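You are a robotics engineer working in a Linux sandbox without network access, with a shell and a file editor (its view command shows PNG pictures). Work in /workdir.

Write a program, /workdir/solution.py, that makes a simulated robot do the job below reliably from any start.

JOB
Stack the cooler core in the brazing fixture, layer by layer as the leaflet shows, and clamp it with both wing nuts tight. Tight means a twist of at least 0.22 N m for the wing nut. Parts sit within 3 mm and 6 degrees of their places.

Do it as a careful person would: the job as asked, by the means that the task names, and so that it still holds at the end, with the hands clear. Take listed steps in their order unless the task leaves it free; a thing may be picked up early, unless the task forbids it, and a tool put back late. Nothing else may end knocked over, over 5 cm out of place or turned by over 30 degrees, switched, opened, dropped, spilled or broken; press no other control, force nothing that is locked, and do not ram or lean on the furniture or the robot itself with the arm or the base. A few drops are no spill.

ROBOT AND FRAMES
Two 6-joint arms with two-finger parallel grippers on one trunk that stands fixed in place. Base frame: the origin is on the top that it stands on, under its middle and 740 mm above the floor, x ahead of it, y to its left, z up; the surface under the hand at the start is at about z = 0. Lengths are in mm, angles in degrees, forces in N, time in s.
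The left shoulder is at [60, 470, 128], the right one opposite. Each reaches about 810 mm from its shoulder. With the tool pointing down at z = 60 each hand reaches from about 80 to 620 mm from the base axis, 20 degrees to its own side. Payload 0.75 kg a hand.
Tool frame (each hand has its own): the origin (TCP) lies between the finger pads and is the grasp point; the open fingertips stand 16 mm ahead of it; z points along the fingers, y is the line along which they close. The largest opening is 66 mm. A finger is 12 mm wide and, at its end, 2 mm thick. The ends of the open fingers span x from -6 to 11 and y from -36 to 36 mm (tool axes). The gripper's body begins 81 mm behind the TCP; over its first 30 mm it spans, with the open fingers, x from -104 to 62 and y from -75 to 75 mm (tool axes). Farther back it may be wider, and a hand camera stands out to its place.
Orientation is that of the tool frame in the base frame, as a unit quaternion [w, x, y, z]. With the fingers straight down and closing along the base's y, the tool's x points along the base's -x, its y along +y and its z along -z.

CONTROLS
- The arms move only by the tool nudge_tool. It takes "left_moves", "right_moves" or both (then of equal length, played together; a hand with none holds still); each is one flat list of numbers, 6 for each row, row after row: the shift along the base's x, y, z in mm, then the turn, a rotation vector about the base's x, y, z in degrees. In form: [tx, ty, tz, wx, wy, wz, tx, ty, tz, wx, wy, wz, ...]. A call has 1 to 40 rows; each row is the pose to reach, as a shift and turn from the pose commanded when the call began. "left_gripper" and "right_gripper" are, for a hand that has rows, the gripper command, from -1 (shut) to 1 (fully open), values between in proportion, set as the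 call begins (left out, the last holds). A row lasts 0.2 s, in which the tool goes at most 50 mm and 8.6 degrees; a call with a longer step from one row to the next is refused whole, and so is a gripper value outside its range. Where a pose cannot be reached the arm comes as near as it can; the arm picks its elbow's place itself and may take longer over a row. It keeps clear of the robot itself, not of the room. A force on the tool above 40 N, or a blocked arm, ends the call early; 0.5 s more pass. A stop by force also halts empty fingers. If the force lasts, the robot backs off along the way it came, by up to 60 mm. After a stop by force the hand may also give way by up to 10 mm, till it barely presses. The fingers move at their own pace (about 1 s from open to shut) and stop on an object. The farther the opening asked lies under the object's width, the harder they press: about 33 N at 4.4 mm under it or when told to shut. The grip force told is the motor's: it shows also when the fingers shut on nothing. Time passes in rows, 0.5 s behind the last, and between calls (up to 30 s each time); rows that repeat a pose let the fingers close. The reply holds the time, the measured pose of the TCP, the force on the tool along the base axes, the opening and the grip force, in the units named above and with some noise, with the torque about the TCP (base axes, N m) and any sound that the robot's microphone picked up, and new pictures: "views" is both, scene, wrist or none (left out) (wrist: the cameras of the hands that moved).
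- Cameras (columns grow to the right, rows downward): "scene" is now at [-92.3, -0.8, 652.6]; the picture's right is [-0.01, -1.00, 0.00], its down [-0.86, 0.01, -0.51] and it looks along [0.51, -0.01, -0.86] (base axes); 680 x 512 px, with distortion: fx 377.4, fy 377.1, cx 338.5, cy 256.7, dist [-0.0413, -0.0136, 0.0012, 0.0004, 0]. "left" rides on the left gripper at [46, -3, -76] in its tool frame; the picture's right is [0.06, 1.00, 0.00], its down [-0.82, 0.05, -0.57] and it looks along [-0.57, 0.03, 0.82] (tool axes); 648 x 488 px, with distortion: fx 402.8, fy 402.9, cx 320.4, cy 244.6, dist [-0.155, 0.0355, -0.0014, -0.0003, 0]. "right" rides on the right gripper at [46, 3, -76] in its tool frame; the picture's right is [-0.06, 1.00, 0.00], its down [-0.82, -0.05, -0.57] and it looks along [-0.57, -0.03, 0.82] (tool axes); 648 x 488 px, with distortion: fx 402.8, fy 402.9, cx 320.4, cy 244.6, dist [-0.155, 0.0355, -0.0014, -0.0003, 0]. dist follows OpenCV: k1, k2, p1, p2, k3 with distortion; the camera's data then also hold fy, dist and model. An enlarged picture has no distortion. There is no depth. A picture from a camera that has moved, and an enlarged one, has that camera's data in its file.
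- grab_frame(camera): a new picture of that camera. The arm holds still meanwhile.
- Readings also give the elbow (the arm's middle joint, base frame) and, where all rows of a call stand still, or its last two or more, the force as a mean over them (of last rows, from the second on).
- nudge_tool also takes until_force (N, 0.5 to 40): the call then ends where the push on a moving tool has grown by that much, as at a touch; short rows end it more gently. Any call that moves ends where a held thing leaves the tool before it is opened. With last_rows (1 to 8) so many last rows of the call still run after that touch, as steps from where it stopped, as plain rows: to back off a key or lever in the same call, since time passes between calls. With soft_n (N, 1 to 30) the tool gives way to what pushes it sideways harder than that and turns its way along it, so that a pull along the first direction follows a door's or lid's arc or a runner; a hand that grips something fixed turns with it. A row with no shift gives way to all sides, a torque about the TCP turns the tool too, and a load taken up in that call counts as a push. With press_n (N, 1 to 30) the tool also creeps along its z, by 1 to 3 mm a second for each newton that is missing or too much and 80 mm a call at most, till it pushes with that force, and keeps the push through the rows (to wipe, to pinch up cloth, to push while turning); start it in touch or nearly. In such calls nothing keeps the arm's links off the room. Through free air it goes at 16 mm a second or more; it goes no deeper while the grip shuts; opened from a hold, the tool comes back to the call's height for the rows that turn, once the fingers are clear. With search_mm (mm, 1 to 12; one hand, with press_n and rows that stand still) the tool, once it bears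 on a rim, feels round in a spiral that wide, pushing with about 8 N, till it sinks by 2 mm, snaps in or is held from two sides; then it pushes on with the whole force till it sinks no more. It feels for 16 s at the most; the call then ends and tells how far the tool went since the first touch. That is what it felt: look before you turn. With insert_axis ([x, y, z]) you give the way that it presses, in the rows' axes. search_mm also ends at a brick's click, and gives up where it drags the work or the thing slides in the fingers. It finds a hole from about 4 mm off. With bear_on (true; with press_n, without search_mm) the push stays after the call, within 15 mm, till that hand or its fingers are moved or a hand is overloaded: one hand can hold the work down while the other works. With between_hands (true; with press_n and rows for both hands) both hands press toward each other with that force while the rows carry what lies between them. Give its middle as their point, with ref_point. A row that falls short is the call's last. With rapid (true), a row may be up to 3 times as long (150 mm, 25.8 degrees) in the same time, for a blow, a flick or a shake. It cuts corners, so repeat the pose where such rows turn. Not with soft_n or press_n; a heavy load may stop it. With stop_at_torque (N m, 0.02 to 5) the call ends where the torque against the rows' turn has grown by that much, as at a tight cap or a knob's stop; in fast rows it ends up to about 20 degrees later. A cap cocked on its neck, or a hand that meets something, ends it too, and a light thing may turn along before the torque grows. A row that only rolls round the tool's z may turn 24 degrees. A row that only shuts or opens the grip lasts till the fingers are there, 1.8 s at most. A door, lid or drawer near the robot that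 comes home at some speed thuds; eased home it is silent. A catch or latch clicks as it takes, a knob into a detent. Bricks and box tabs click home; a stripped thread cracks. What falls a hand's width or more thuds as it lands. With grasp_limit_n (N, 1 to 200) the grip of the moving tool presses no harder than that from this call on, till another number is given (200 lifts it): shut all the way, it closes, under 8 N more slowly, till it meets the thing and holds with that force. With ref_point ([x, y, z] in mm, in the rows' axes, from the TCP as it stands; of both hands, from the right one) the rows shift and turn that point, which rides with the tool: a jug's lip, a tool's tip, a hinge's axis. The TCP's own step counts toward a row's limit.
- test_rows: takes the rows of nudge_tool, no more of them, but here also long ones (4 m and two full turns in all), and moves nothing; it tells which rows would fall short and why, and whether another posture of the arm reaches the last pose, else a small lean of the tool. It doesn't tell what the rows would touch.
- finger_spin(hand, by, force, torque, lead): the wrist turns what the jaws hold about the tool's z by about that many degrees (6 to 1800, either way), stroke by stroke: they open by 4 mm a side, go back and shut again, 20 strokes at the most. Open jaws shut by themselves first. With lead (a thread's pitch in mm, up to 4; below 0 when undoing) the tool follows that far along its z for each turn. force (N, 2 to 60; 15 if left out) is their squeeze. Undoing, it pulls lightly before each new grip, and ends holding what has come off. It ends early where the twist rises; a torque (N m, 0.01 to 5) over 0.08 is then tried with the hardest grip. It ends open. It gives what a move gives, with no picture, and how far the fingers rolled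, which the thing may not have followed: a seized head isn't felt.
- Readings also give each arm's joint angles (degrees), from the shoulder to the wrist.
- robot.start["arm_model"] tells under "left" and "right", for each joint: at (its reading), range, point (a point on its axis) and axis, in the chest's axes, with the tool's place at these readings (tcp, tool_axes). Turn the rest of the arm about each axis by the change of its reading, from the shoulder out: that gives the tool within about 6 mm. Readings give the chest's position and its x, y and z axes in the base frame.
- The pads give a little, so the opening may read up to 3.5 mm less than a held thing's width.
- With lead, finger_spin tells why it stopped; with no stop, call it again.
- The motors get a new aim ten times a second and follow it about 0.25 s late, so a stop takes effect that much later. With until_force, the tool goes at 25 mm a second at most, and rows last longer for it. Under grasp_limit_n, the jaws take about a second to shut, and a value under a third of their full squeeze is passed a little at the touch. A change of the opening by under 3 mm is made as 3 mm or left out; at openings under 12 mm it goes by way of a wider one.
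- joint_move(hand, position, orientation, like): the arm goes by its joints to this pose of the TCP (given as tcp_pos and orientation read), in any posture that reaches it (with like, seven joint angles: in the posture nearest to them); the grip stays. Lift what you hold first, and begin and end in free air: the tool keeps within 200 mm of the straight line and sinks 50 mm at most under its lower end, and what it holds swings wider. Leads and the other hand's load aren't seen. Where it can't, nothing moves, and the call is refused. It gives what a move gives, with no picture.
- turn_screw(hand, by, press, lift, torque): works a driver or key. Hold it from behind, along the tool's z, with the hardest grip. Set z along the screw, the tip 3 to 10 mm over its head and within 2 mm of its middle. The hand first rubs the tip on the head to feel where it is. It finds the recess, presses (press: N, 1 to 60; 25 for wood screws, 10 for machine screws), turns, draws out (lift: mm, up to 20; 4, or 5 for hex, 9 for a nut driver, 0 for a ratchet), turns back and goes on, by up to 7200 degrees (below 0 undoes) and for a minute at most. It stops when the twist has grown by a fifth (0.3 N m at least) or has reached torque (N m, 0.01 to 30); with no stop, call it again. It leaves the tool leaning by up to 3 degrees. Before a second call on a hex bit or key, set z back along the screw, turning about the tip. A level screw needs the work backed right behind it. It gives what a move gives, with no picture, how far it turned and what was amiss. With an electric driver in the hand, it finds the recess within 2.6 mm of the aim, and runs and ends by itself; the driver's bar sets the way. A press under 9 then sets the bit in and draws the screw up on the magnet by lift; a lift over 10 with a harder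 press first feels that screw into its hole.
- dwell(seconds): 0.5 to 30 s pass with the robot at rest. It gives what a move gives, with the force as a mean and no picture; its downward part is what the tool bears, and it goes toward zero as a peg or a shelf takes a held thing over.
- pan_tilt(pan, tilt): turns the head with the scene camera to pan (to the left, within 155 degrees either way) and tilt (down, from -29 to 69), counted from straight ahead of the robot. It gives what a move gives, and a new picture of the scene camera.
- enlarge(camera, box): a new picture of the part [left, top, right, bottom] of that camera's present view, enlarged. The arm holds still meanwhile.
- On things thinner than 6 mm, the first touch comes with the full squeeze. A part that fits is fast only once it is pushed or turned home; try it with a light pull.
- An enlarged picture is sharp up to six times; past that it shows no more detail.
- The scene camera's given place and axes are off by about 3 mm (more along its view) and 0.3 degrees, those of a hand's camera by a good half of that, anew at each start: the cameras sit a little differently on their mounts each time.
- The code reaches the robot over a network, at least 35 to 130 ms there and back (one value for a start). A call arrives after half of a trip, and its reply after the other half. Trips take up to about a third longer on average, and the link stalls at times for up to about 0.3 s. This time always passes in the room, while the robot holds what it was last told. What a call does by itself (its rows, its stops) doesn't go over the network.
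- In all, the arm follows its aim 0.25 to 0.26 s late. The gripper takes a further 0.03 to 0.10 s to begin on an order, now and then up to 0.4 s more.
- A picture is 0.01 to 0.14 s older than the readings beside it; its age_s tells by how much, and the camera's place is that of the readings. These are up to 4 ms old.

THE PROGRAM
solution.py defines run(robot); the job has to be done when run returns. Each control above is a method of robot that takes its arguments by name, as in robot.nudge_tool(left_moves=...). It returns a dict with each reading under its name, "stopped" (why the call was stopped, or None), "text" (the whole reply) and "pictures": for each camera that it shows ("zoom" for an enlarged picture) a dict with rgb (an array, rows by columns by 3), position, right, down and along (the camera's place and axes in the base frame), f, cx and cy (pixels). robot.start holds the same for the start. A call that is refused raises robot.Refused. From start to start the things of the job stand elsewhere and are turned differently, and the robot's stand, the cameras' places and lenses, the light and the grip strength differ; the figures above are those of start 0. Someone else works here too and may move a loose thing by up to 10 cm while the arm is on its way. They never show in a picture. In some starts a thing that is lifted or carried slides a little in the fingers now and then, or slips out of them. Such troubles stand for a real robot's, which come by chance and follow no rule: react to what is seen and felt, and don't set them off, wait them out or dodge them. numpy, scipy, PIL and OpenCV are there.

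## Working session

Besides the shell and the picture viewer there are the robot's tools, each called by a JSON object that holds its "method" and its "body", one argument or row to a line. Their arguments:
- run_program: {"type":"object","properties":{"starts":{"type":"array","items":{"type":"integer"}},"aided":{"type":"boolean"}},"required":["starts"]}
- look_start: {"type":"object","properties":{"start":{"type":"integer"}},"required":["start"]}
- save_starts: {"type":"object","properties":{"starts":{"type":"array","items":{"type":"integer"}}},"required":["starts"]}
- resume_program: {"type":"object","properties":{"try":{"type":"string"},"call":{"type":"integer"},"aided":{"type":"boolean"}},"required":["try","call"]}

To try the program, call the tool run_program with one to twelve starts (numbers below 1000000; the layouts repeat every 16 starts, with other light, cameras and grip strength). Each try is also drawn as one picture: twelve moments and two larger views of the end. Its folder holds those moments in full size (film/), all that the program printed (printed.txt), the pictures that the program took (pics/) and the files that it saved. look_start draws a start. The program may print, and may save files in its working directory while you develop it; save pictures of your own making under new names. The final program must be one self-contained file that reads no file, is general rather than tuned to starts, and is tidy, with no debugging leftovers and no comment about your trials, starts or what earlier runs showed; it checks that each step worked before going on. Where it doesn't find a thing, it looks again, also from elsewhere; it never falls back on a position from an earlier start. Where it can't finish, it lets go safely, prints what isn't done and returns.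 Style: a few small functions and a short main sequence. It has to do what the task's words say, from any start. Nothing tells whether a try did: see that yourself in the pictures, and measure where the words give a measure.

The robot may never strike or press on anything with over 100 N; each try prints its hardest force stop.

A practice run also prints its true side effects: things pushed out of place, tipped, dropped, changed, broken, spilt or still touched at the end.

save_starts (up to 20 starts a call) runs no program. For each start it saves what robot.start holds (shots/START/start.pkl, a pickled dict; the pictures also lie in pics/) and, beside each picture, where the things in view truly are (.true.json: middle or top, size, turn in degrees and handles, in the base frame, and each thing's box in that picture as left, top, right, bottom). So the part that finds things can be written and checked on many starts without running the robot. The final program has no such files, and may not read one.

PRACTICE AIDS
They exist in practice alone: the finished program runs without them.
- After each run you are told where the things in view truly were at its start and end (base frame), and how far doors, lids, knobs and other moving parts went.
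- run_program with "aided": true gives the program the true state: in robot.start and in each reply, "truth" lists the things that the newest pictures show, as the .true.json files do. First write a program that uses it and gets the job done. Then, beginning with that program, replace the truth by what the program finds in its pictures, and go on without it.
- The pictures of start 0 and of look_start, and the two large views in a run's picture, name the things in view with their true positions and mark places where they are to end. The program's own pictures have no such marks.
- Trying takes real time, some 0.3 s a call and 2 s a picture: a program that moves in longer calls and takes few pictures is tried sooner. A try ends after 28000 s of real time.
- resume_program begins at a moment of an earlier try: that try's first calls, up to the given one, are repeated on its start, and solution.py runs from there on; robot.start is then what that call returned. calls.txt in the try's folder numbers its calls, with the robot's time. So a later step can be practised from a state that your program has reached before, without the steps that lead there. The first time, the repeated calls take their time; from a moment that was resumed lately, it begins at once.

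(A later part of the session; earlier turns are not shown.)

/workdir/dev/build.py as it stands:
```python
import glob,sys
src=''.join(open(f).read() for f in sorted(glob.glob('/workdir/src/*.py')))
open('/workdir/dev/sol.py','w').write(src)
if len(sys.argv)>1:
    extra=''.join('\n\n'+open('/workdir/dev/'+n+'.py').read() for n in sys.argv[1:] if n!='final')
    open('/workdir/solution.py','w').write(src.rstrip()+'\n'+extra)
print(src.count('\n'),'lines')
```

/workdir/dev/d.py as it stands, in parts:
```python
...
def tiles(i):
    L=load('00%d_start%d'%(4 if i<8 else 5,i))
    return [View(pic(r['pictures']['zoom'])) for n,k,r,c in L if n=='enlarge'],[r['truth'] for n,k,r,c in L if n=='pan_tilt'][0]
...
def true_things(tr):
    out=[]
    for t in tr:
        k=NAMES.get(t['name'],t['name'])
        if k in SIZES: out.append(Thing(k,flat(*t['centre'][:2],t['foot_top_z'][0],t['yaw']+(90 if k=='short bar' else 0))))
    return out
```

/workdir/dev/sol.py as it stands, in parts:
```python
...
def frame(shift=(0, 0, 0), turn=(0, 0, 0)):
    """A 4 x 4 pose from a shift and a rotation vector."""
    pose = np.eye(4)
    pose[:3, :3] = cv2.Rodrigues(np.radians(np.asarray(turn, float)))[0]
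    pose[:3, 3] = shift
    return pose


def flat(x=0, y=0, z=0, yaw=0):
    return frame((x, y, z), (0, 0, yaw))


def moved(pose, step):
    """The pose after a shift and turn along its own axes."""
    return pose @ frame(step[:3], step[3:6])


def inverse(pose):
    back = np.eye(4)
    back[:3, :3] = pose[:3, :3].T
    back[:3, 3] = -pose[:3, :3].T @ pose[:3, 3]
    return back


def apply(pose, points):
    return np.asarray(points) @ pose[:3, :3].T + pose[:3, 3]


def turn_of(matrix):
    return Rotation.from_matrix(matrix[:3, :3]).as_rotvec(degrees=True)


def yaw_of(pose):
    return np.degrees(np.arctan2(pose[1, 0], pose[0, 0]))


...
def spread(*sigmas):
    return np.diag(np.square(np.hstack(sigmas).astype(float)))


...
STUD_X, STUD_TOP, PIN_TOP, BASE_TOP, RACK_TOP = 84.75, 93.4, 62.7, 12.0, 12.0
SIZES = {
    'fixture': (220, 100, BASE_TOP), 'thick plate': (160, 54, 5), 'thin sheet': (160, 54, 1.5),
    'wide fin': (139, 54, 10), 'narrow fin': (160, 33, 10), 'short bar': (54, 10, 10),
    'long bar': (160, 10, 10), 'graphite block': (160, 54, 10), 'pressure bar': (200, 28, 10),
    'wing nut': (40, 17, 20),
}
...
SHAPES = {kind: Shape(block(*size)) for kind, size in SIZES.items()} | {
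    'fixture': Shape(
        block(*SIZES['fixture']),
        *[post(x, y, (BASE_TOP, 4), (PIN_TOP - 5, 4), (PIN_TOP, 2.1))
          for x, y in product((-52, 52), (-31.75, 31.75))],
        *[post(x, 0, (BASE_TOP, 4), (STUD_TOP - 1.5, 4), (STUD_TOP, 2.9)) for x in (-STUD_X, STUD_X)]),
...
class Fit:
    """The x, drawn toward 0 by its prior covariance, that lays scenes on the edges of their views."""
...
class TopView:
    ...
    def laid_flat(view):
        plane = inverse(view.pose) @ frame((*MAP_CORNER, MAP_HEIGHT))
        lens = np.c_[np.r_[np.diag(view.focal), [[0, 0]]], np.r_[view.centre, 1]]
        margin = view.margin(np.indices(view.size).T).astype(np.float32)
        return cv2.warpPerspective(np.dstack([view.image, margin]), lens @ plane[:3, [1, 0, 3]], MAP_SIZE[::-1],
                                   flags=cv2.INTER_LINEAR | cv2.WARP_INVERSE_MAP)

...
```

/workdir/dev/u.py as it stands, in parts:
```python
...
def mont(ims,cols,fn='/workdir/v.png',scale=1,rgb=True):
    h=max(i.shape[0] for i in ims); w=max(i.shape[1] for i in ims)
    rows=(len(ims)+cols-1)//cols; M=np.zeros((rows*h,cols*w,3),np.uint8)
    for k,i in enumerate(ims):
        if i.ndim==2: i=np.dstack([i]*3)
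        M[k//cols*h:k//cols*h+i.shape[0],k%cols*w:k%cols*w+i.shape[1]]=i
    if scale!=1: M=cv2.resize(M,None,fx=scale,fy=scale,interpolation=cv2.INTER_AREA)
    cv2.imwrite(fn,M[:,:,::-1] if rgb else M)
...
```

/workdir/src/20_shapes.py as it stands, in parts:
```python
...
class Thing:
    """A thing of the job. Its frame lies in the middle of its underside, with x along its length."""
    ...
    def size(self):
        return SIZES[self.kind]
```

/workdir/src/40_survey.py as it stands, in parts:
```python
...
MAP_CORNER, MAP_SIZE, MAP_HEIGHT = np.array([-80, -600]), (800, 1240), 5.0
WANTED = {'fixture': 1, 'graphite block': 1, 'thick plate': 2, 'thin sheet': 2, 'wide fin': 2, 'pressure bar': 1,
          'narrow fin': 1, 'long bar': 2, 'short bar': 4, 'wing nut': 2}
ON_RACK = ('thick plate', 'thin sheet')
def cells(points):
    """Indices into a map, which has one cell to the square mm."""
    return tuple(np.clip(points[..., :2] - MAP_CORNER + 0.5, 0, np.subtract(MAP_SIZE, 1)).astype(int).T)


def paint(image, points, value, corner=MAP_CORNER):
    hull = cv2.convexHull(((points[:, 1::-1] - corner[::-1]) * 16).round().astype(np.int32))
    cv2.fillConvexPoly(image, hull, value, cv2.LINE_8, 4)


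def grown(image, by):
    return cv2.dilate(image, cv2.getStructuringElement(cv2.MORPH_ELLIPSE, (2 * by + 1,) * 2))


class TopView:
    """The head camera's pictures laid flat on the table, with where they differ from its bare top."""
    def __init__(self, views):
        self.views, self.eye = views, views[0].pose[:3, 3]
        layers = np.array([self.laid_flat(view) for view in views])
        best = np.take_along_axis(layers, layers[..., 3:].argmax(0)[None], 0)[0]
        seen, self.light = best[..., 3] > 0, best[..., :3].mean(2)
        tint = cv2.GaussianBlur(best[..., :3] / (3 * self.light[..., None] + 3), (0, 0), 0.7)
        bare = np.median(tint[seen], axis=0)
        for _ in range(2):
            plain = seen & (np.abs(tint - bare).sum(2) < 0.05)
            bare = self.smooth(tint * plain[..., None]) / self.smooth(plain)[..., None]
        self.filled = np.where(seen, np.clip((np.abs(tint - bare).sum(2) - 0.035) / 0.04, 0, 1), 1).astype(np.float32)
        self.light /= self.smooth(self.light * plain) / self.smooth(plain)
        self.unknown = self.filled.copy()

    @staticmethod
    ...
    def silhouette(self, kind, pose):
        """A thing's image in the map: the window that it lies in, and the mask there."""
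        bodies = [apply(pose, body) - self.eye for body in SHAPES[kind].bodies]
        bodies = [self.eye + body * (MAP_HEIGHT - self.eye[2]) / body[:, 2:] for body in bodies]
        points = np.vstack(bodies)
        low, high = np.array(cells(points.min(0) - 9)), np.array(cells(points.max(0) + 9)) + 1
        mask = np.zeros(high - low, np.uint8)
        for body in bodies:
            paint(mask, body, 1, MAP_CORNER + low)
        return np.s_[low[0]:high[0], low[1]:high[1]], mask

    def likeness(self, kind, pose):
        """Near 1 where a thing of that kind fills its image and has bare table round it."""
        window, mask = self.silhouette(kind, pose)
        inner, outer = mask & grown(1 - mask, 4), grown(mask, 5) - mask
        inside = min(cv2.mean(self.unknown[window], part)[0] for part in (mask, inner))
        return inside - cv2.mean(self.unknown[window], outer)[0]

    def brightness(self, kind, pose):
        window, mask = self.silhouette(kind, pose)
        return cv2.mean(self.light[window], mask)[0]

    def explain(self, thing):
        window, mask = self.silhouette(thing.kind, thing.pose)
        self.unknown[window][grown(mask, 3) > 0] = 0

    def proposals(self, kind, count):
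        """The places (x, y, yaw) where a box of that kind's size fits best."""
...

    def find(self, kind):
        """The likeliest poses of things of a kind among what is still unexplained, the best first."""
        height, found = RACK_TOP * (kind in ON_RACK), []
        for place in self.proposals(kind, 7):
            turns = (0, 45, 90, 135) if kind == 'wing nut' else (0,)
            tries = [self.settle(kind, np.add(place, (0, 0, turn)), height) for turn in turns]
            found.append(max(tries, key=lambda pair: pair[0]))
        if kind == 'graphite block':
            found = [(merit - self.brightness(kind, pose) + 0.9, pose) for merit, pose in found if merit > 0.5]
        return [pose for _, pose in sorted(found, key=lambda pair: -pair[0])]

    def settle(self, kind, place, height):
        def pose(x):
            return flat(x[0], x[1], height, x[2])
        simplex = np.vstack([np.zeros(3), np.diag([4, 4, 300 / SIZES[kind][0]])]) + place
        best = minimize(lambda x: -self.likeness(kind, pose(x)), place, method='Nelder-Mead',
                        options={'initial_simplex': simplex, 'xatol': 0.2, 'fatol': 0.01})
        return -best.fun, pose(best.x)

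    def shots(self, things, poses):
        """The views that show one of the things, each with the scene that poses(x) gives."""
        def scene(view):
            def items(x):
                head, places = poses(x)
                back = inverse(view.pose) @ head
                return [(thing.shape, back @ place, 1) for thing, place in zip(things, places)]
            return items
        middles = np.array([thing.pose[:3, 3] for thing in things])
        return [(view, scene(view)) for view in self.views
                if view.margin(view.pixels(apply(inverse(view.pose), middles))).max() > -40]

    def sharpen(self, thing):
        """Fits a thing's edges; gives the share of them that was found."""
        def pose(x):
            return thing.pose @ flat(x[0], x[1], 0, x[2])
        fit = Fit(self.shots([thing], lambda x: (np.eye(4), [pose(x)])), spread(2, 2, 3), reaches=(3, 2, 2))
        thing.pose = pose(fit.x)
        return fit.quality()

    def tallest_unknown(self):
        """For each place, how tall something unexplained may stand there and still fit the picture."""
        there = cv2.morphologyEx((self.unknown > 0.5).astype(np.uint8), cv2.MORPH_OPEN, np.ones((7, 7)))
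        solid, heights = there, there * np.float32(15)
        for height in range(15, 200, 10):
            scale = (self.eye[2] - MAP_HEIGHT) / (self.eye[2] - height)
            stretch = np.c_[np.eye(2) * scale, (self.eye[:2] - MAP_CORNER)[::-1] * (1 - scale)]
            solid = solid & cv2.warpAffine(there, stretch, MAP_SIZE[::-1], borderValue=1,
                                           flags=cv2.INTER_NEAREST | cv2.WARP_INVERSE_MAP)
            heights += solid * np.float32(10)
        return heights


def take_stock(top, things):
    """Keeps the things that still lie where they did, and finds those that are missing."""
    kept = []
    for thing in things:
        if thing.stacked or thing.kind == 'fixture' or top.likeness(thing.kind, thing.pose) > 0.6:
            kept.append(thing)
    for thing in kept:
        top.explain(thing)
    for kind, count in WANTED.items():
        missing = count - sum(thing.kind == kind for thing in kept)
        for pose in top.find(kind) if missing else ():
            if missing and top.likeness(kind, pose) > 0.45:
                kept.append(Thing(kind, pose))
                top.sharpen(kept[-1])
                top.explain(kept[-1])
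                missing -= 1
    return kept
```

View /workdir/v.png

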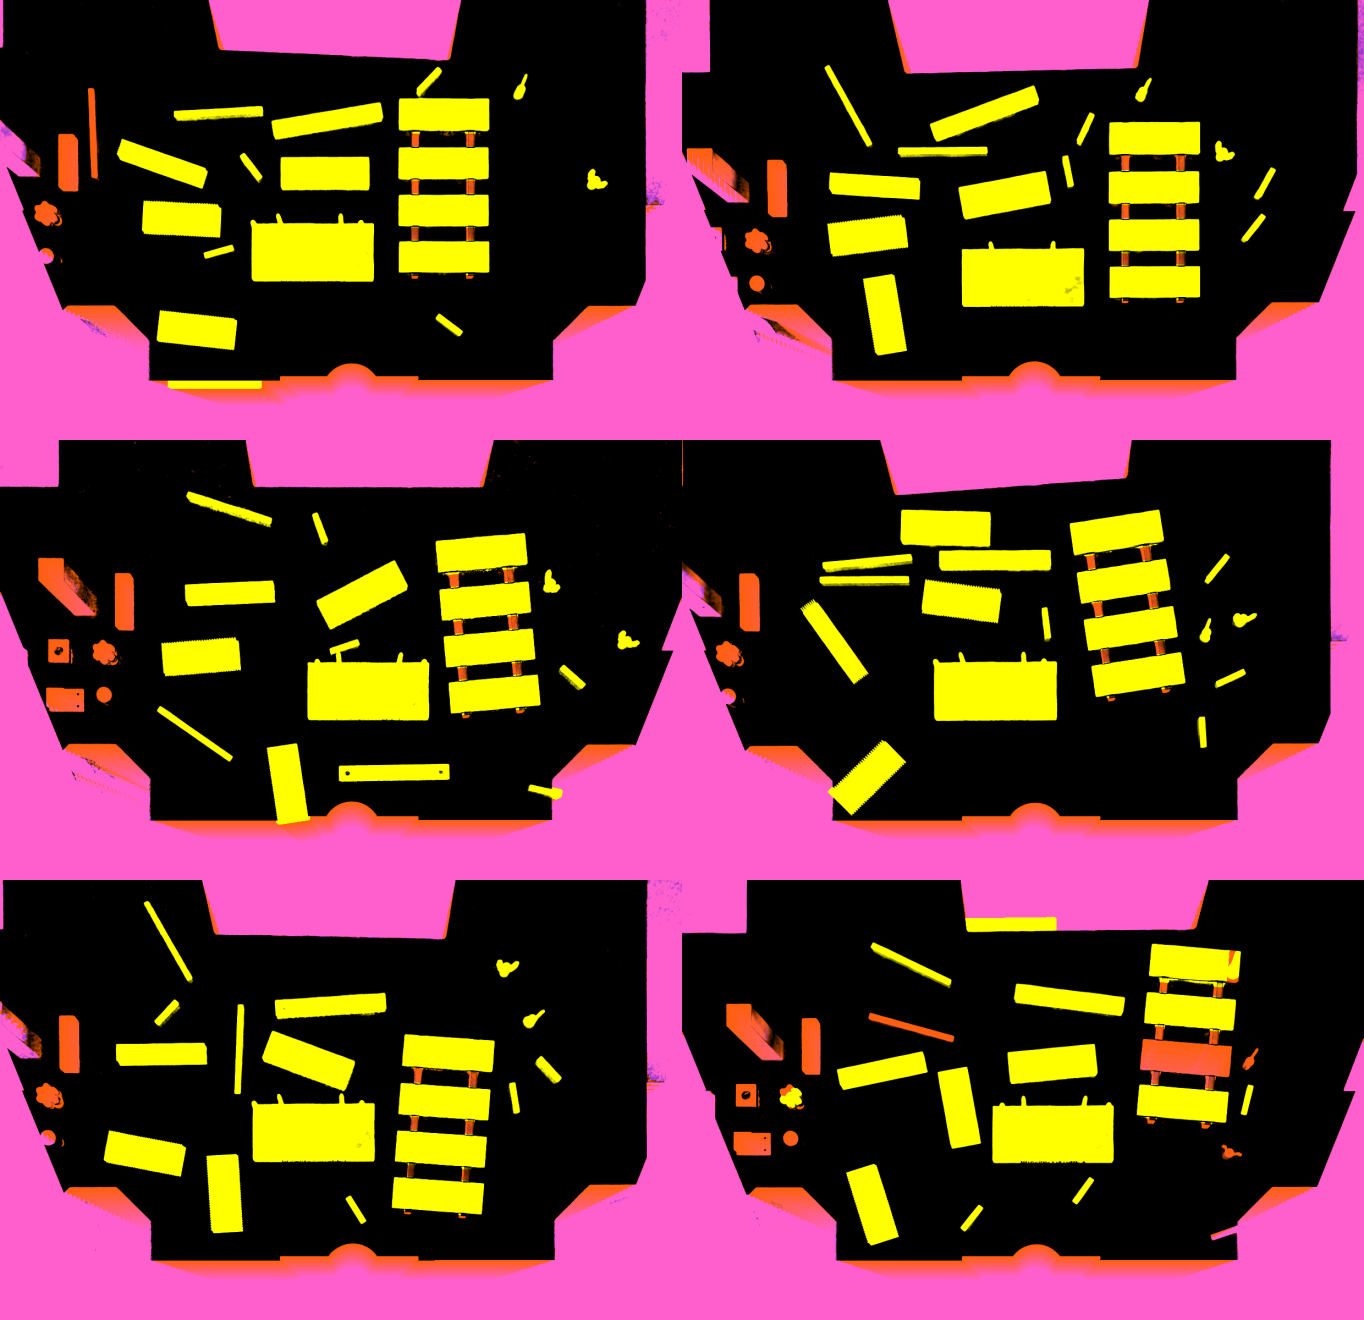

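```bash
cd /workdir && python3 - <<'EOF'
p='src/40_survey.py'; s=open(p).read()
s=s.replace("""        self.unknown = self.filled.copy()
""","""        wide = cv2.distanceTransform((self.filled > 0.3).astype(np.uint8), cv2.DIST_L2, 5) > 66
        self.bulky = cv2.distanceTransform(1 - wide.astype(np.uint8), cv2.DIST_L2, 5) < 70
        self.unknown = self.filled * np.where(self.bulky, 0.4, 1).astype(np.float32)
""")
s=s.replace('''        """A thing's image in the map: the window that it lies in, and the mask there."""
        bodies = [apply(pose, body) - self.eye for body in SHAPES[kind].bodies]
        bodies = [self.eye + body * (MAP_HEIGHT - self.eye[2]) / body[:, 2:] for body in bodies]
        points = np.vstack(bodies)
        low, high = np.array(cells(points.min(0) - 9)), np.array(cells(points.max(0) + 9)) + 1
        mask = np.zeros(high - low, np.uint8)
        for body in bodies:
            paint(mask, body, 1, MAP_CORNER + low)
        return np.s_[low[0]:high[0], low[1]:high[1]], mask
''','''        """A thing's image in the map: the window that it lies in, and the masks of all of it and of its top."""
        def image(points):
            rays = apply(pose, points) - self.eye
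            return self.eye + rays * (MAP_HEIGHT - self.eye[2]) / rays[:, 2:]
        points = image(SHAPES[kind].points)
        low, high = np.array(cells(points.min(0) - 10)), np.array(cells(points.max(0) + 10)) + 1
        whole, top = np.zeros((2, *(high - low)), np.uint8)
        for body in SHAPES[kind].bodies:
            paint(whole, image(body), 1, MAP_CORNER + low)
            paint(top, image(body[body[:, 2] > 0.4 * body[:, 2].max()]), 1, MAP_CORNER + low)
        return np.s_[low[0]:high[0], low[1]:high[1]], whole, top
''')
s=s.replace('''        window, mask = self.silhouette(kind, pose)
        inner, outer = mask & grown(1 - mask, 4), grown(mask, 5) - mask
        inside = min(cv2.mean(self.unknown[window], part)[0] for part in (mask, inner))
        return inside - cv2.mean(self.unknown[window], outer)[0]

    def brightness(self, kind, pose):
        window, mask = self.silhouette(kind, pose)
        return cv2.mean(self.light[window], mask)[0]

    def explain(self, thing):
        window, mask = self.silhouette(thing.kind, thing.pose)
        self.unknown[window][grown(mask, 3) > 0] = 0
''','''        window, whole, top = self.silhouette(kind, pose)
        inside = min(cv2.mean(self.unknown[window], part)[0] for part in (top, top & grown(1 - top, 4)))
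        return inside - cv2.mean(self.unknown[window], grown(whole, 6) - grown(whole, 1))[0]

    def merit(self, kind, pose):
        """The likeness, less a fine for a wrong tone: the graphite is darker than the table, the plates lighter."""
        window, _, top = self.silhouette(kind, pose)
        lighter = np.median(self.light[window][top > 0]) - 0.95
        wrong = lighter if kind == 'graphite block' else -lighter if kind in ON_RACK else 0
        return self.likeness(kind, pose) - np.clip(wrong, 0, 0.3)

    def explain(self, thing):
        window, whole, _ = self.silhouette(thing.kind, thing.pose)
        self.unknown[window][grown(whole, 3) > 0] = 0
''')
a=s.index("    def find(self, kind):"); b=s.index("    def shots(")
s=s[:a]+'''    def settle(self, kind, place):
        """The pose near a place at which a thing of that kind fits its image best."""
        def pose(x):
            return flat(x[0], x[1], RACK_TOP * (kind in ON_RACK), x[2])

        def unlike(x):
            return -self.likeness(kind, pose(x))
        if kind == 'wing nut':
            place = min((np.add(place, (*shift, turn)) for shift in product((-6, 0, 6), repeat=2)
                         for turn in range(0, 180, 20)), key=unlike)
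        simplex = np.vstack([np.zeros(3), np.diag([4, 4, 300 / SIZES[kind][0]])]) + place
        options = {'initial_simplex': simplex, 'xatol': 0.3, 'fatol': 0.01}
        return pose(minimize(unlike, place, method='Nelder-Mead', options=options).x)

'''+s[b:]
s=s.replace("there = cv2.morphologyEx((self.unknown > 0.5).astype(np.uint8), cv2.MORPH_OPEN, np.ones((7, 7)))","there = cv2.morphologyEx((self.unknown > 0.3).astype(np.uint8), cv2.MORPH_OPEN, np.ones((7, 7)))")
a=s.index("def take_stock(")
s=s[:a]+'''def missing(things):
    """The kinds of which there are too few, each as often as it lacks."""
    return [kind for kind, count in WANTED.items() for _ in range(count - sum(t.kind == kind for t in things))]


def take_stock(top, things):
    """Keeps the things that still lie where they did, and finds those that are missing."""
    things = [t for t in things if t.stacked or t.kind == 'fixture' or top.likeness(t.kind, t.pose) > 0.6]
    for thing in things:
        top.explain(thing)
    for group in (SIZES.keys() - {'short bar', 'wing nut'}, {'short bar', 'wing nut'}):
        found = [Thing(kind, top.settle(kind, place))
                 for kind in sorted(group & set(missing(things))) for place in top.proposals(kind, 8)]
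        while found := [t for t in found if t.kind in missing(things) and top.merit(t.kind, t.pose) > 0.45]:
            things.append(max(found, key=lambda t: top.merit(t.kind, t.pose)))
            top.explain(things[-1])
    return things


def level_head(top, things):
    """The error of the head camera's height and lean, judged by the known sizes; moves the things to suit."""
    things = [thing for thing in things if 'fin' not in thing.kind and thing.size[0] > 100]
    eye = frame(top.eye)

    def poses(x):
        error = eye @ frame((0, 0, x[0]), (x[1], x[2], 0)) @ inverse(eye)
        places = []
        for thing, (dx, dy, dz, turn) in zip(things, x[3:].reshape(-1, 4)):
            seen = apply(error, thing.pose[:3, 3])
            ray = seen - error[:3] @ eye[:, 3]
            middle = seen + ray * (thing.pose[2, 3] - seen[2]) / ray[2]
            places.append(flat(*(middle + (dx, dy, dz)), yaw_of(thing.pose) + turn))
        return inverse(error), places
    prior = spread(6, 0.4, 0.4, *[(2, 2, 3 if thing.kind in ON_RACK else 0.1, 2) for thing in things])
    fit = Fit(top.shots(things, poses), prior, reaches=(5, 3, 2, 2))
    return inverse(poses(fit.x)[0])

'''
open(p,'w').write(s)
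EOF
cd dev && python3 build.py && cat > t4.py <<'EOF'
from d import *
def compare(things,tr):
    out=[]
    for t in true_things(tr):
        c=[u for u in things if u.kind==t.kind or (u.kind in ON_RACK and t.kind in ON_RACK)]
        if not c: out.append(t.kind+' NONE'); continue
        u=min(c,key=lambda u:np.linalg.norm(u.pose[:2,3]-t.pose[:2,3])); e=u.pose[:2,3]-t.pose[:2,3]; a=(yaw_of(u.pose)-yaw_of(t.pose)+90)%180-90
        out.append((t.kind,*e.round(1),round(a,1),t.pose[:2,3]))
    return out
def rigid(c):
    P=np.array([x[4] for x in c]); E=np.array([x[1:3] for x in c]); w=np.ones(len(P))
    for _ in range(8):
        A=np.zeros((len(P),2,3)); A[:,0,0]=1; A[:,1,1]=1; A[:,0,2]=-P[:,1]; A[:,1,2]=P[:,0]
        m=np.linalg.lstsq((A*w[:,None,None]).reshape(-1,3),(E*w[:,None]).ravel(),rcond=None)[0]; R=E-A@m; w=1/(1+(R**2).sum(1))
    return m*[1,1,57.3],R
if __name__=='__main__':
  ims=[]
  for i in map(int,sys.argv[1:]):
    V,tr=tiles(i); t0=time.time(); top=TopView(V); th=take_stock(top,[]); t1=time.time(); E=level_head(top,th); t2=time.time()
    for v in V: v.pose=E@v.pose
    n1=len(th); top=TopView(V); u0=top.unknown.copy(); th=take_stock(top,[]); q=[top.sharpen(t) for t in th]
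    ex=top.unknown; top.unknown=u0
    print(i,n1,len(th),'%.1f %.1f s'%(t1-t0,t2-t1),' '.join('%s:%.0f/%.0f'%(t.kind[:1]+t.kind.split()[-1][0],100*top.likeness(t.kind,t.pose),100*qq) for t,qq in zip(th,q)), [t.pose[:2,3].round() for t in th if t.kind=='fixture'])
    c=compare(th,tr); ok=[x for x in c if len(x)==5]; m,R=rigid(ok)
    print('    ',(E@np.r_[top.eye,1])[2].round(1)-top.eye[2].round(1),turn_of(E)[:2],m,np.median(np.abs(R)).round(2),[(x[0],*map(float,r.round(1)),float(x[3])) for x,r in zip(ok,R) if np.hypot(*r)>1.6 or abs(x[3]-m[2])>2],[x for x in c if len(x)!=5])
    top.unknown=ex; H=top.tallest_unknown(); im=np.dstack([top.filled*255,top.filled*255-ex*160,H]).astype(np.uint8); ims.append(im[::-1,::-1])
  mont(ims[:6],2,scale=.55)
EOF
(python3 t4.py 8 9 10 11 12 13 14 15 > o1.txt &  python3 t4.py 0 1 2 3 4 5 6 7 > o0.txt; wait); cat o0.txt o1.txt
```

```text
542 lines
0 18 18 6.7 0.6 s lb:100/94 lb:100/97 pb:97/100 wf:95/88 gb:92/100 wf:95/68 ff:88/93 ts:91/95 nf:87/95 ts:89/90 tp:90/80 tp:88/81 sb:99/98 sb:98/99 sb:93/91 wn:99/90 sb:99/80 wn:97/87 [array([261.,  72.])]
     -0.5 [ 0.15 -0.15] [ 1.72  1.93 -0.03] 0.31 [('thick plate', 3.1, -0.8, -0.5), ('wide fin', -0.2, -1.8, 0.6), ('thin sheet', -3.5, 1.3, -0.1), ('thin sheet', -2.9, 0.4, -0.1), ('wide fin', -0.3, -2.0, -0.3)] []
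1 18 18 6.0 0.3 s lb:100/95 pb:95/100 wf:97/73 gb:95/100 wf:93/65 nf:89/100 lb:95/92 ff:94/78 ts:93/97 ts:92/100 tp:90/74 tp:87/72 sb:99/90 sb:98/87 sb:99/75 sb:99/96 wn:97/86 wn:95/87 [array([209.,  21.])]
     0.6999999999999318 [0.16 0.24] [1.44 0.63 0.17] 0.64 [('thick plate', 3.4, -1.1, 0.1), ('wide fin', -2.0, 0.2, -0.1), ('thin sheet', -2.8, 0.7, 0.2), ('long bar', 4.5, 3.4, 0.7), ('thin sheet', -2.5, 0.6, 0.2), ('wide fin', -2.0, -1.2, 0.4), ('thick plate', 0.9, -1.5, 0.2), ('wing nut', 0.3, -0.8, -2.0)] []
2 18 18 6.6 1.5 s gb:97/99 lb:99/95 lb:97/63 pb:94/100 wf:92/74 nf:92/96 ff:90/87 ts:90/100 tp:88/95 ts:87/100 tp:86/82 wf:74/77 sb:99/95 sb:98/94 sb:93/90 wn:98/95 wn:96/92 sb:67/82 [array([264., -31.])]
     3.6000000000000227 [-0.05 -0.08] [ 5.02 -0.36 -0.06] 0.32 [('thin sheet', -3.2, 1.3, 0.2), ('long bar', 1.2, 3.3, 0.1), ('wide fin', 10.8, 1.8, -0.4), ('thick plate', 1.8, -2.0, 0.2)] []
3 18 18 6.8 0.4 s lb:100/98 lb:100/95 pb:99/100 gb:95/100 ff:94/90 wf:91/83 ts:92/100 tp:91/95 ts:88/99 tp:87/91 wf:84/78 nf:81/94 sb:98/88 sb:99/76 sb:99/73 sb:99/89 wn:97/94 wn:94/95 [array([259.,  71.])]
     -1.900000000000091 [0.22 0.12] [-0.4   0.43  0.18] 0.27 [('wide fin', -0.5, -1.9, 1.2), ('thin sheet', -3.0, 0.3, 0.7), ('wide fin', -0.2, -2.7, 0.4), ('thick plate', 1.7, -0.8, 0.7)] []
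4 18 18 6.6 0.6 s lb:100/92 pb:97/100 gb:94/100 wf:95/79 wf:95/86 ff:96/84 ts:95/98 nf:92/69 lb:91/93 tp:92/99 ts:92/100 tp:88/77 sb:99/94 sb:99/86 sb:99/97 sb:99/100 wn:95/96 wn:95/87 [array([260.,  71.])]
     0.6000000000000227 [ 0.23 -0.07] [0.98 0.84 0.13] 0.48 [('thin sheet', -2.6, -0.2, -0.2), ('long bar', 5.4, 3.9, 0.6), ('narrow fin', -1.6, 0.9, -0.3), ('wide fin', -3.0, -0.5, 0.5), ('thick plate', 1.1, -1.4, -0.3), ('wing nut', 1.3, -1.1, 1.3)] []
5 18 18 6.2 1.1 s lb:100/99 wf:96/93 pb:96/100 wf:95/90 gb:93/100 lb:95/93 nf:88/100 ff:85/96 ts:91/94 tp:87/82 ts:87/98 tp:84/93 sb:98/95 sb:99/98 sb:97/97 sb:81/62 wn:69/39 wn:58/38 [array([261., -32.])]
     5.600000000000023 [ 0.26 -0.17] [ 1.42 -2.03 -0.04] 0.26 [('wide fin', -1.9, -0.0, 0.2), ('long bar', 1.7, 4.1, 0.1), ('thin sheet', -3.0, 0.9, -0.1), ('wide fin', -2.2, 0.2, -0.5), ('thick plate', 2.1, -1.3, -0.1), ('wing nut', 94.4, 876.0, 47.0)] []
6 18 18 5.7 0.5 s lb:100/98 lb:100/98 pb:98/99 wf:94/98 gb:93/100 ff:93/92 wf:91/78 nf:90/99 ts:93/98 tp:89/97 ts:89/100 tp:87/85 sb:97/98 sb:99/98 sb:99/95 sb:97/95 wn:93/71 wn:88/84 [array([257.,  73.])]
     -4.0 [-0.28  0.  ] [-1.51  2.43  0.29] 0.37 [('thin sheet', -3.2, 0.5, 0.2), ('thick plate', 1.3, -1.4, 0.3), ('wing nut', -0.5, -1.1, -3.3)] []
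7 18 18 5.6 0.5 s lb:99/99 gb:96/100 pb:97/100 lb:99/99 wf:97/79 wf:96/68 ff:96/88 nf:89/100 ts:93/83 ts:91/93 tp:87/83 tp:88/77 sb:100/95 sb:99/86 sb:99/100 sb:99/100 wn:98/95 wn:96/88 [array([259.,  70.])]
     7.899999999999977 [-0.15 -0.25] [ 0.09 -0.61  0.1 ] 0.34 [('thick plate', 3.2, -0.3, -0.5), ('thin sheet', -2.7, 0.2, -0.4), ('thin sheet', -2.9, 0.7, -0.4), ('wide fin', -2.3, -0.1, -0.0), ('wing nut', 1.1, -2.0, -1.1)] []
8 18 18 6.6 1.5 s lb:99/100 lb:99/100 wf:95/84 gb:94/100 ff:93/87 nf:91/97 wf:85/86 ts:92/91 tp:88/90 ts:89/94 pb:98/99 tp:86/80 sb:98/98 sb:99/97 sb:99/96 sb:98/96 wn:94/89 wn:94/94 [array([260.,  21.])]
     0.2999999999999545 [0.05 0.01] [-0.    1.71 -0.21] 0.24 [('thin sheet', -2.9, 0.5, 0.1), ('wide fin', -0.1, -2.1, 0.2), ('thick plate', 1.5, -1.9, 0.1), ('wing nut', 1.0, -1.4, -0.4)] []
9 18 18 6.1 0.7 s lb:100/100 lb:99/91 pb:97/100 gb:95/100 wf:94/75 ff:92/85 nf:88/100 ts:93/96 tp:87/99 tp:89/84 ts:84/95 wf:70/75 sb:99/98 sb:99/95 sb:97/89 sb:95/87 wn:96/92 wn:92/96 [array([258.,  74.])]
     -0.3000000000000682 [0.11 0.06] [-0.66  3.74  0.03] 0.44 [('thin sheet', -2.9, 0.3, 0.1), ('wide fin', 1.1, -4.4, -1.2)] []
10 18 18 6.5 0.5 s lb:100/100 pb:98/99 gb:96/99 lb:99/98 wf:95/88 wf:94/77 ff:93/84 ts:93/100 nf:89/98 ts:91/96 tp:86/77 tp:86/78 sb:100/88 sb:98/96 sb:100/94 sb:91/97 wn:97/72 wn:95/97 [array([265.,  68.])]
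     3.8999999999999773 [-0.03  0.06] [ 5.28 -1.06 -0.13] 0.47 [('thick plate', 2.3, -0.9, -0.6), ('short bar', -1.5, 1.3, -0.0), ('thin sheet', -3.0, 0.8, -0.5), ('long bar', 0.7, 1.5, 0.2), ('thin sheet', -2.6, 0.1, -0.5), ('wide fin', -2.4, -0.5, -0.4), ('pressure bar', 1.7, 0.6, -0.2)] []
11 17 17 7.2 1.7 s gb:93/100 lb:99/99 pb:96/99 lb:96/97 wf:91/83 ff:94/79 nf:92/82 ts:89/92 ts:88/89 tp:87/77 tp:85/90 sb:100/98 sb:98/99 sb:97/95 sb:99/98 wn:94/96 wn:63/51 [array([210.,  19.])]
     1.3999999999999773 [-0.23 -0.17] [ 0.87 -1.97  0.23] 0.62 [('thick plate', 2.4, -1.7, 0.0), ('thin sheet', -2.1, -0.1, -0.0), ('thin sheet', -1.7, 0.3, -0.0), ('wide fin', 230.0, -37.2, -81.5), ('thick plate', 0.8, -1.4, -0.1), ('wing nut', 257.5, 80.3, -66.3)] []
12 18 18 6.5 0.4 s lb:100/99 lb:99/99 wf:96/88 pb:97/99 gb:95/100 wf:94/79 ff:94/88 nf:90/82 ts:93/89 ts:89/97 tp:87/84 tp:87/97 sb:100/98 sb:98/95 sb:98/99 sb:97/96 wn:90/96 wn:84/93 [array([263.,  70.])]
     1.1000000000000227 [ 0.01 -0.26] [3.22 0.01 0.05] 0.49 [('thin sheet', -3.3, 0.6, -0.5), ('long bar', 1.2, 1.3, 0.0)] []
13 18 18 6.1 0.4 s lb:100/99 gb:96/100 pb:97/100 lb:97/96 nf:91/100 wf:90/72 ff:93/93 ts:91/92 ts:91/99 tp:86/74 wf:86/62 tp:85/86 sb:99/100 sb:95/56 sb:96/100 sb:97/92 wn:96/94 wn:95/94 [array([261.,  72.])]
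     -1.2000000000000455 [0.14 0.06] [1.23 1.46 0.05] 0.43 [('thick plate', 3.0, -1.4, 0.4), ('thin sheet', -2.6, 1.3, 0.4), ('narrow fin', 1.8, 0.4, 0.3), ('thin sheet', -2.8, 0.8, 0.4), ('thick plate', 1.5, -0.9, 0.4)] []
14 18 18 5.9 0.8 s lb:100/99 pb:97/100 gb:94/100 wf:97/82 wf:94/64 ff:93/88 nf:93/79 ts:93/98 lb:93/85 tp:93/90 ts:91/98 tp:88/82 sb:99/100 sb:95/97 sb:98/87 sb:98/97 wn:94/87 wn:93/100 [array([259.,  69.])]
     0.40000000000009095 [ 0.01 -0.04] [-0.28 -1.82  0.16] 0.5 [('thin sheet', -2.8, 0.4, -0.1), ('long bar', 5.7, 5.6, -0.1), ('wide fin', -2.0, -1.0, -0.1), ('wing nut', 1.2, -1.3, 1.0)] []
15 18 18 6.0 1.0 s lb:100/100 lb:99/100 pb:96/100 wf:96/81 gb:94/100 ff:93/93 wf:91/82 nf:92/75 ts:91/94 ts:88/95 tp:85/87 tp:83/100 sb:100/98 sb:99/99 sb:98/96 sb:99/95 wn:95/96 wn:94/94 [array([260.,  71.])]
     0.0 [ 0.05 -0.19] [ 0.39  1.52 -0.01] 0.25 [('thin sheet', -3.1, 0.1, 0.3), ('narrow fin', -2.1, 0.3, 0.1), ('wide fin', -1.9, 0.0, 0.5), ('thick plate', 1.8, -1.4, 0.3)] []
```

```bash
cd /workdir/dev && cat > t5.py <<'EOF'
from d import *
ims=[]
for i in (5,11):
    V,tr=tiles(i); top=TopView(V)
    L=np.array([top.laid_flat(v) for v in V]); best=np.take_along_axis(L,L[...,3:].argmax(0)[None],0)[0][...,:3]
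    ims+=[np.clip(best*1.4,0,255).astype(np.uint8)[60:700,80:500][::-1,::-1],(top.unknown*255).astype(np.uint8)[60:700,80:500][::-1,::-1]]
    print([ (t['centre'],t['yaw']) for t in tr if 'nut' in t['name']], np.round(top.proposals('wing nut',8)))
mont(ims,4,scale=.8)
EOF
python3 t5.py
```

```text
[([224.0, -350.0, 10.0], -117.0)] [[589. 275.  65.]
 [240. 534.  10.]
 [238. 488.   0.]
 [387. 207.  10.]
 [358. 343.  15.]
 [317. 520.  90.]
 [541. 171.  65.]
 [485. 536.  90.]]
[([193.0, -382.0, 10.0], 163.0)] [[ 559.   81.  115.]
 [ 358. -376.   85.]
 [ 451. -305.  105.]
 [ 364.  162.    0.]
 [ 374.  304.    0.]
 [ 513.  188.  110.]
 [ 296.   -9.   50.]
 [ 527.  154.  115.]]
```

View /workdir/v.png

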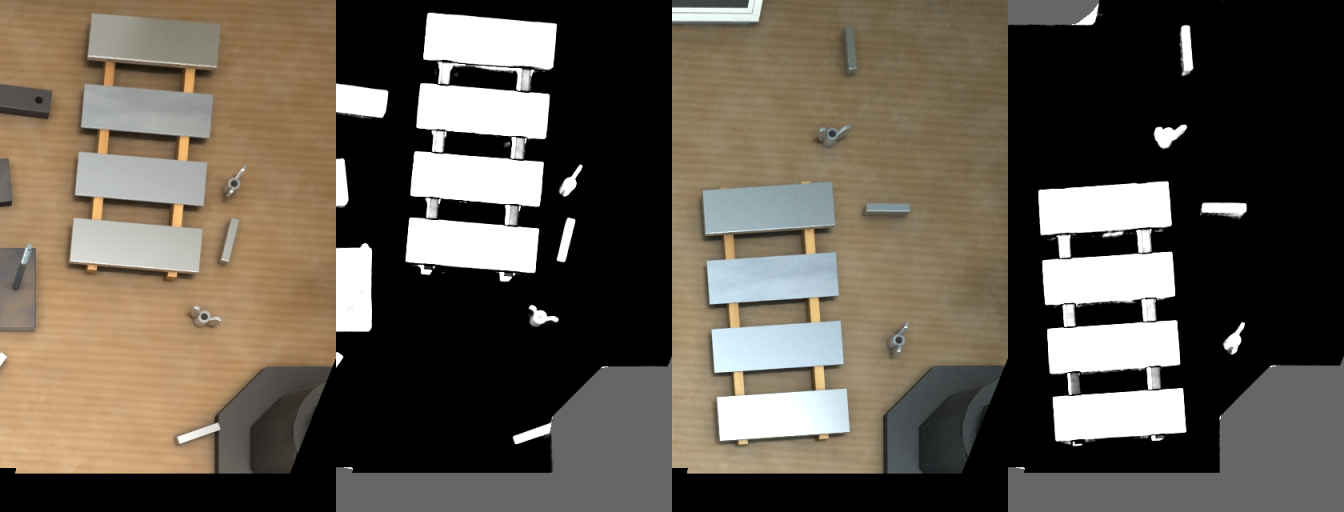

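```bash
cd /workdir/dev && cat > t6.py <<'EOF'
from d import *
for i in map(int,sys.argv[1:]):
    V,tr=tiles(i); top=TopView(V); th=take_stock(top,[]); E=level_head(top,th)
    for v in V: v.pose=E@v.pose
    top=TopView(V); out=[]
    for t in sorted([t for t in th if t.kind in ON_RACK],key=lambda t:t.pose[0,3]):
        r=[]
        for kind in ON_RACK:
            u=Thing(kind,top.settle(kind,(*t.pose[:2,3],yaw_of(t.pose)))); r.append(top.sharpen(u))
        f=Fit(top.shots([u],lambda x:(np.eye(4),[moved(u.pose,np.r_[x[:3],0,0,x[3]])])),spread(9,9,9,2),reaches=(3,2,2))
        out.append('%3.0f %4.1f'%(100*(r[0]-r[1]),f.x[2]))
    print(i,' | '.join(out))
EOF
(python3 t6.py 8 9 10 11 12 13 14 15 > o1.txt &  python3 t6.py 0 1 2 3 4 5 6 7 > o0.txt; wait); cat o0.txt o1.txt
```

```text
0   2  1.3 | -23 -0.7 | -13 -0.6 |   8  2.4
1   1  0.3 | -25 -0.2 | -29  0.2 |  -8 -4.6
2  -4  1.5 | -19  1.1 | -19  1.4 |  -2  3.6
3  -7  2.0 | -20  1.1 |  -7  0.9 |  -1  3.7
4  -5  0.1 | -24 -0.0 | -23 -0.4 |  -1  2.7
5  -2  1.7 | -13  0.6 | -12  0.4 |  33  0.9
6  -4  0.5 | -26 -1.1 | -15 -0.5 |  -1  2.9
7  -2 -0.9 | -17  1.6 | -22  1.8 |  17  4.0
8   6  0.8 | -21  0.3 | -18  0.1 |   1  2.4
9   1  0.7 | -12 -1.0 |  -5 -0.3 |   1  1.5
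10 -16 -0.8 | -19 -0.9 | -22 -1.1 |   0  2.0
11   5 -2.3 | -23  1.7 | -10  2.1 |   6  3.3
12  10  0.5 | -20 -0.3 | -14 -0.5 |  52  1.6
13   0 -0.2 | -24  0.0 | -14  0.4 |   4  2.8
14  -7  0.4 | -19  0.5 | -14  0.7 |  -0  2.9
15   6  0.8 |  -8  0.2 | -11 -0.1 |  15  2.6
```

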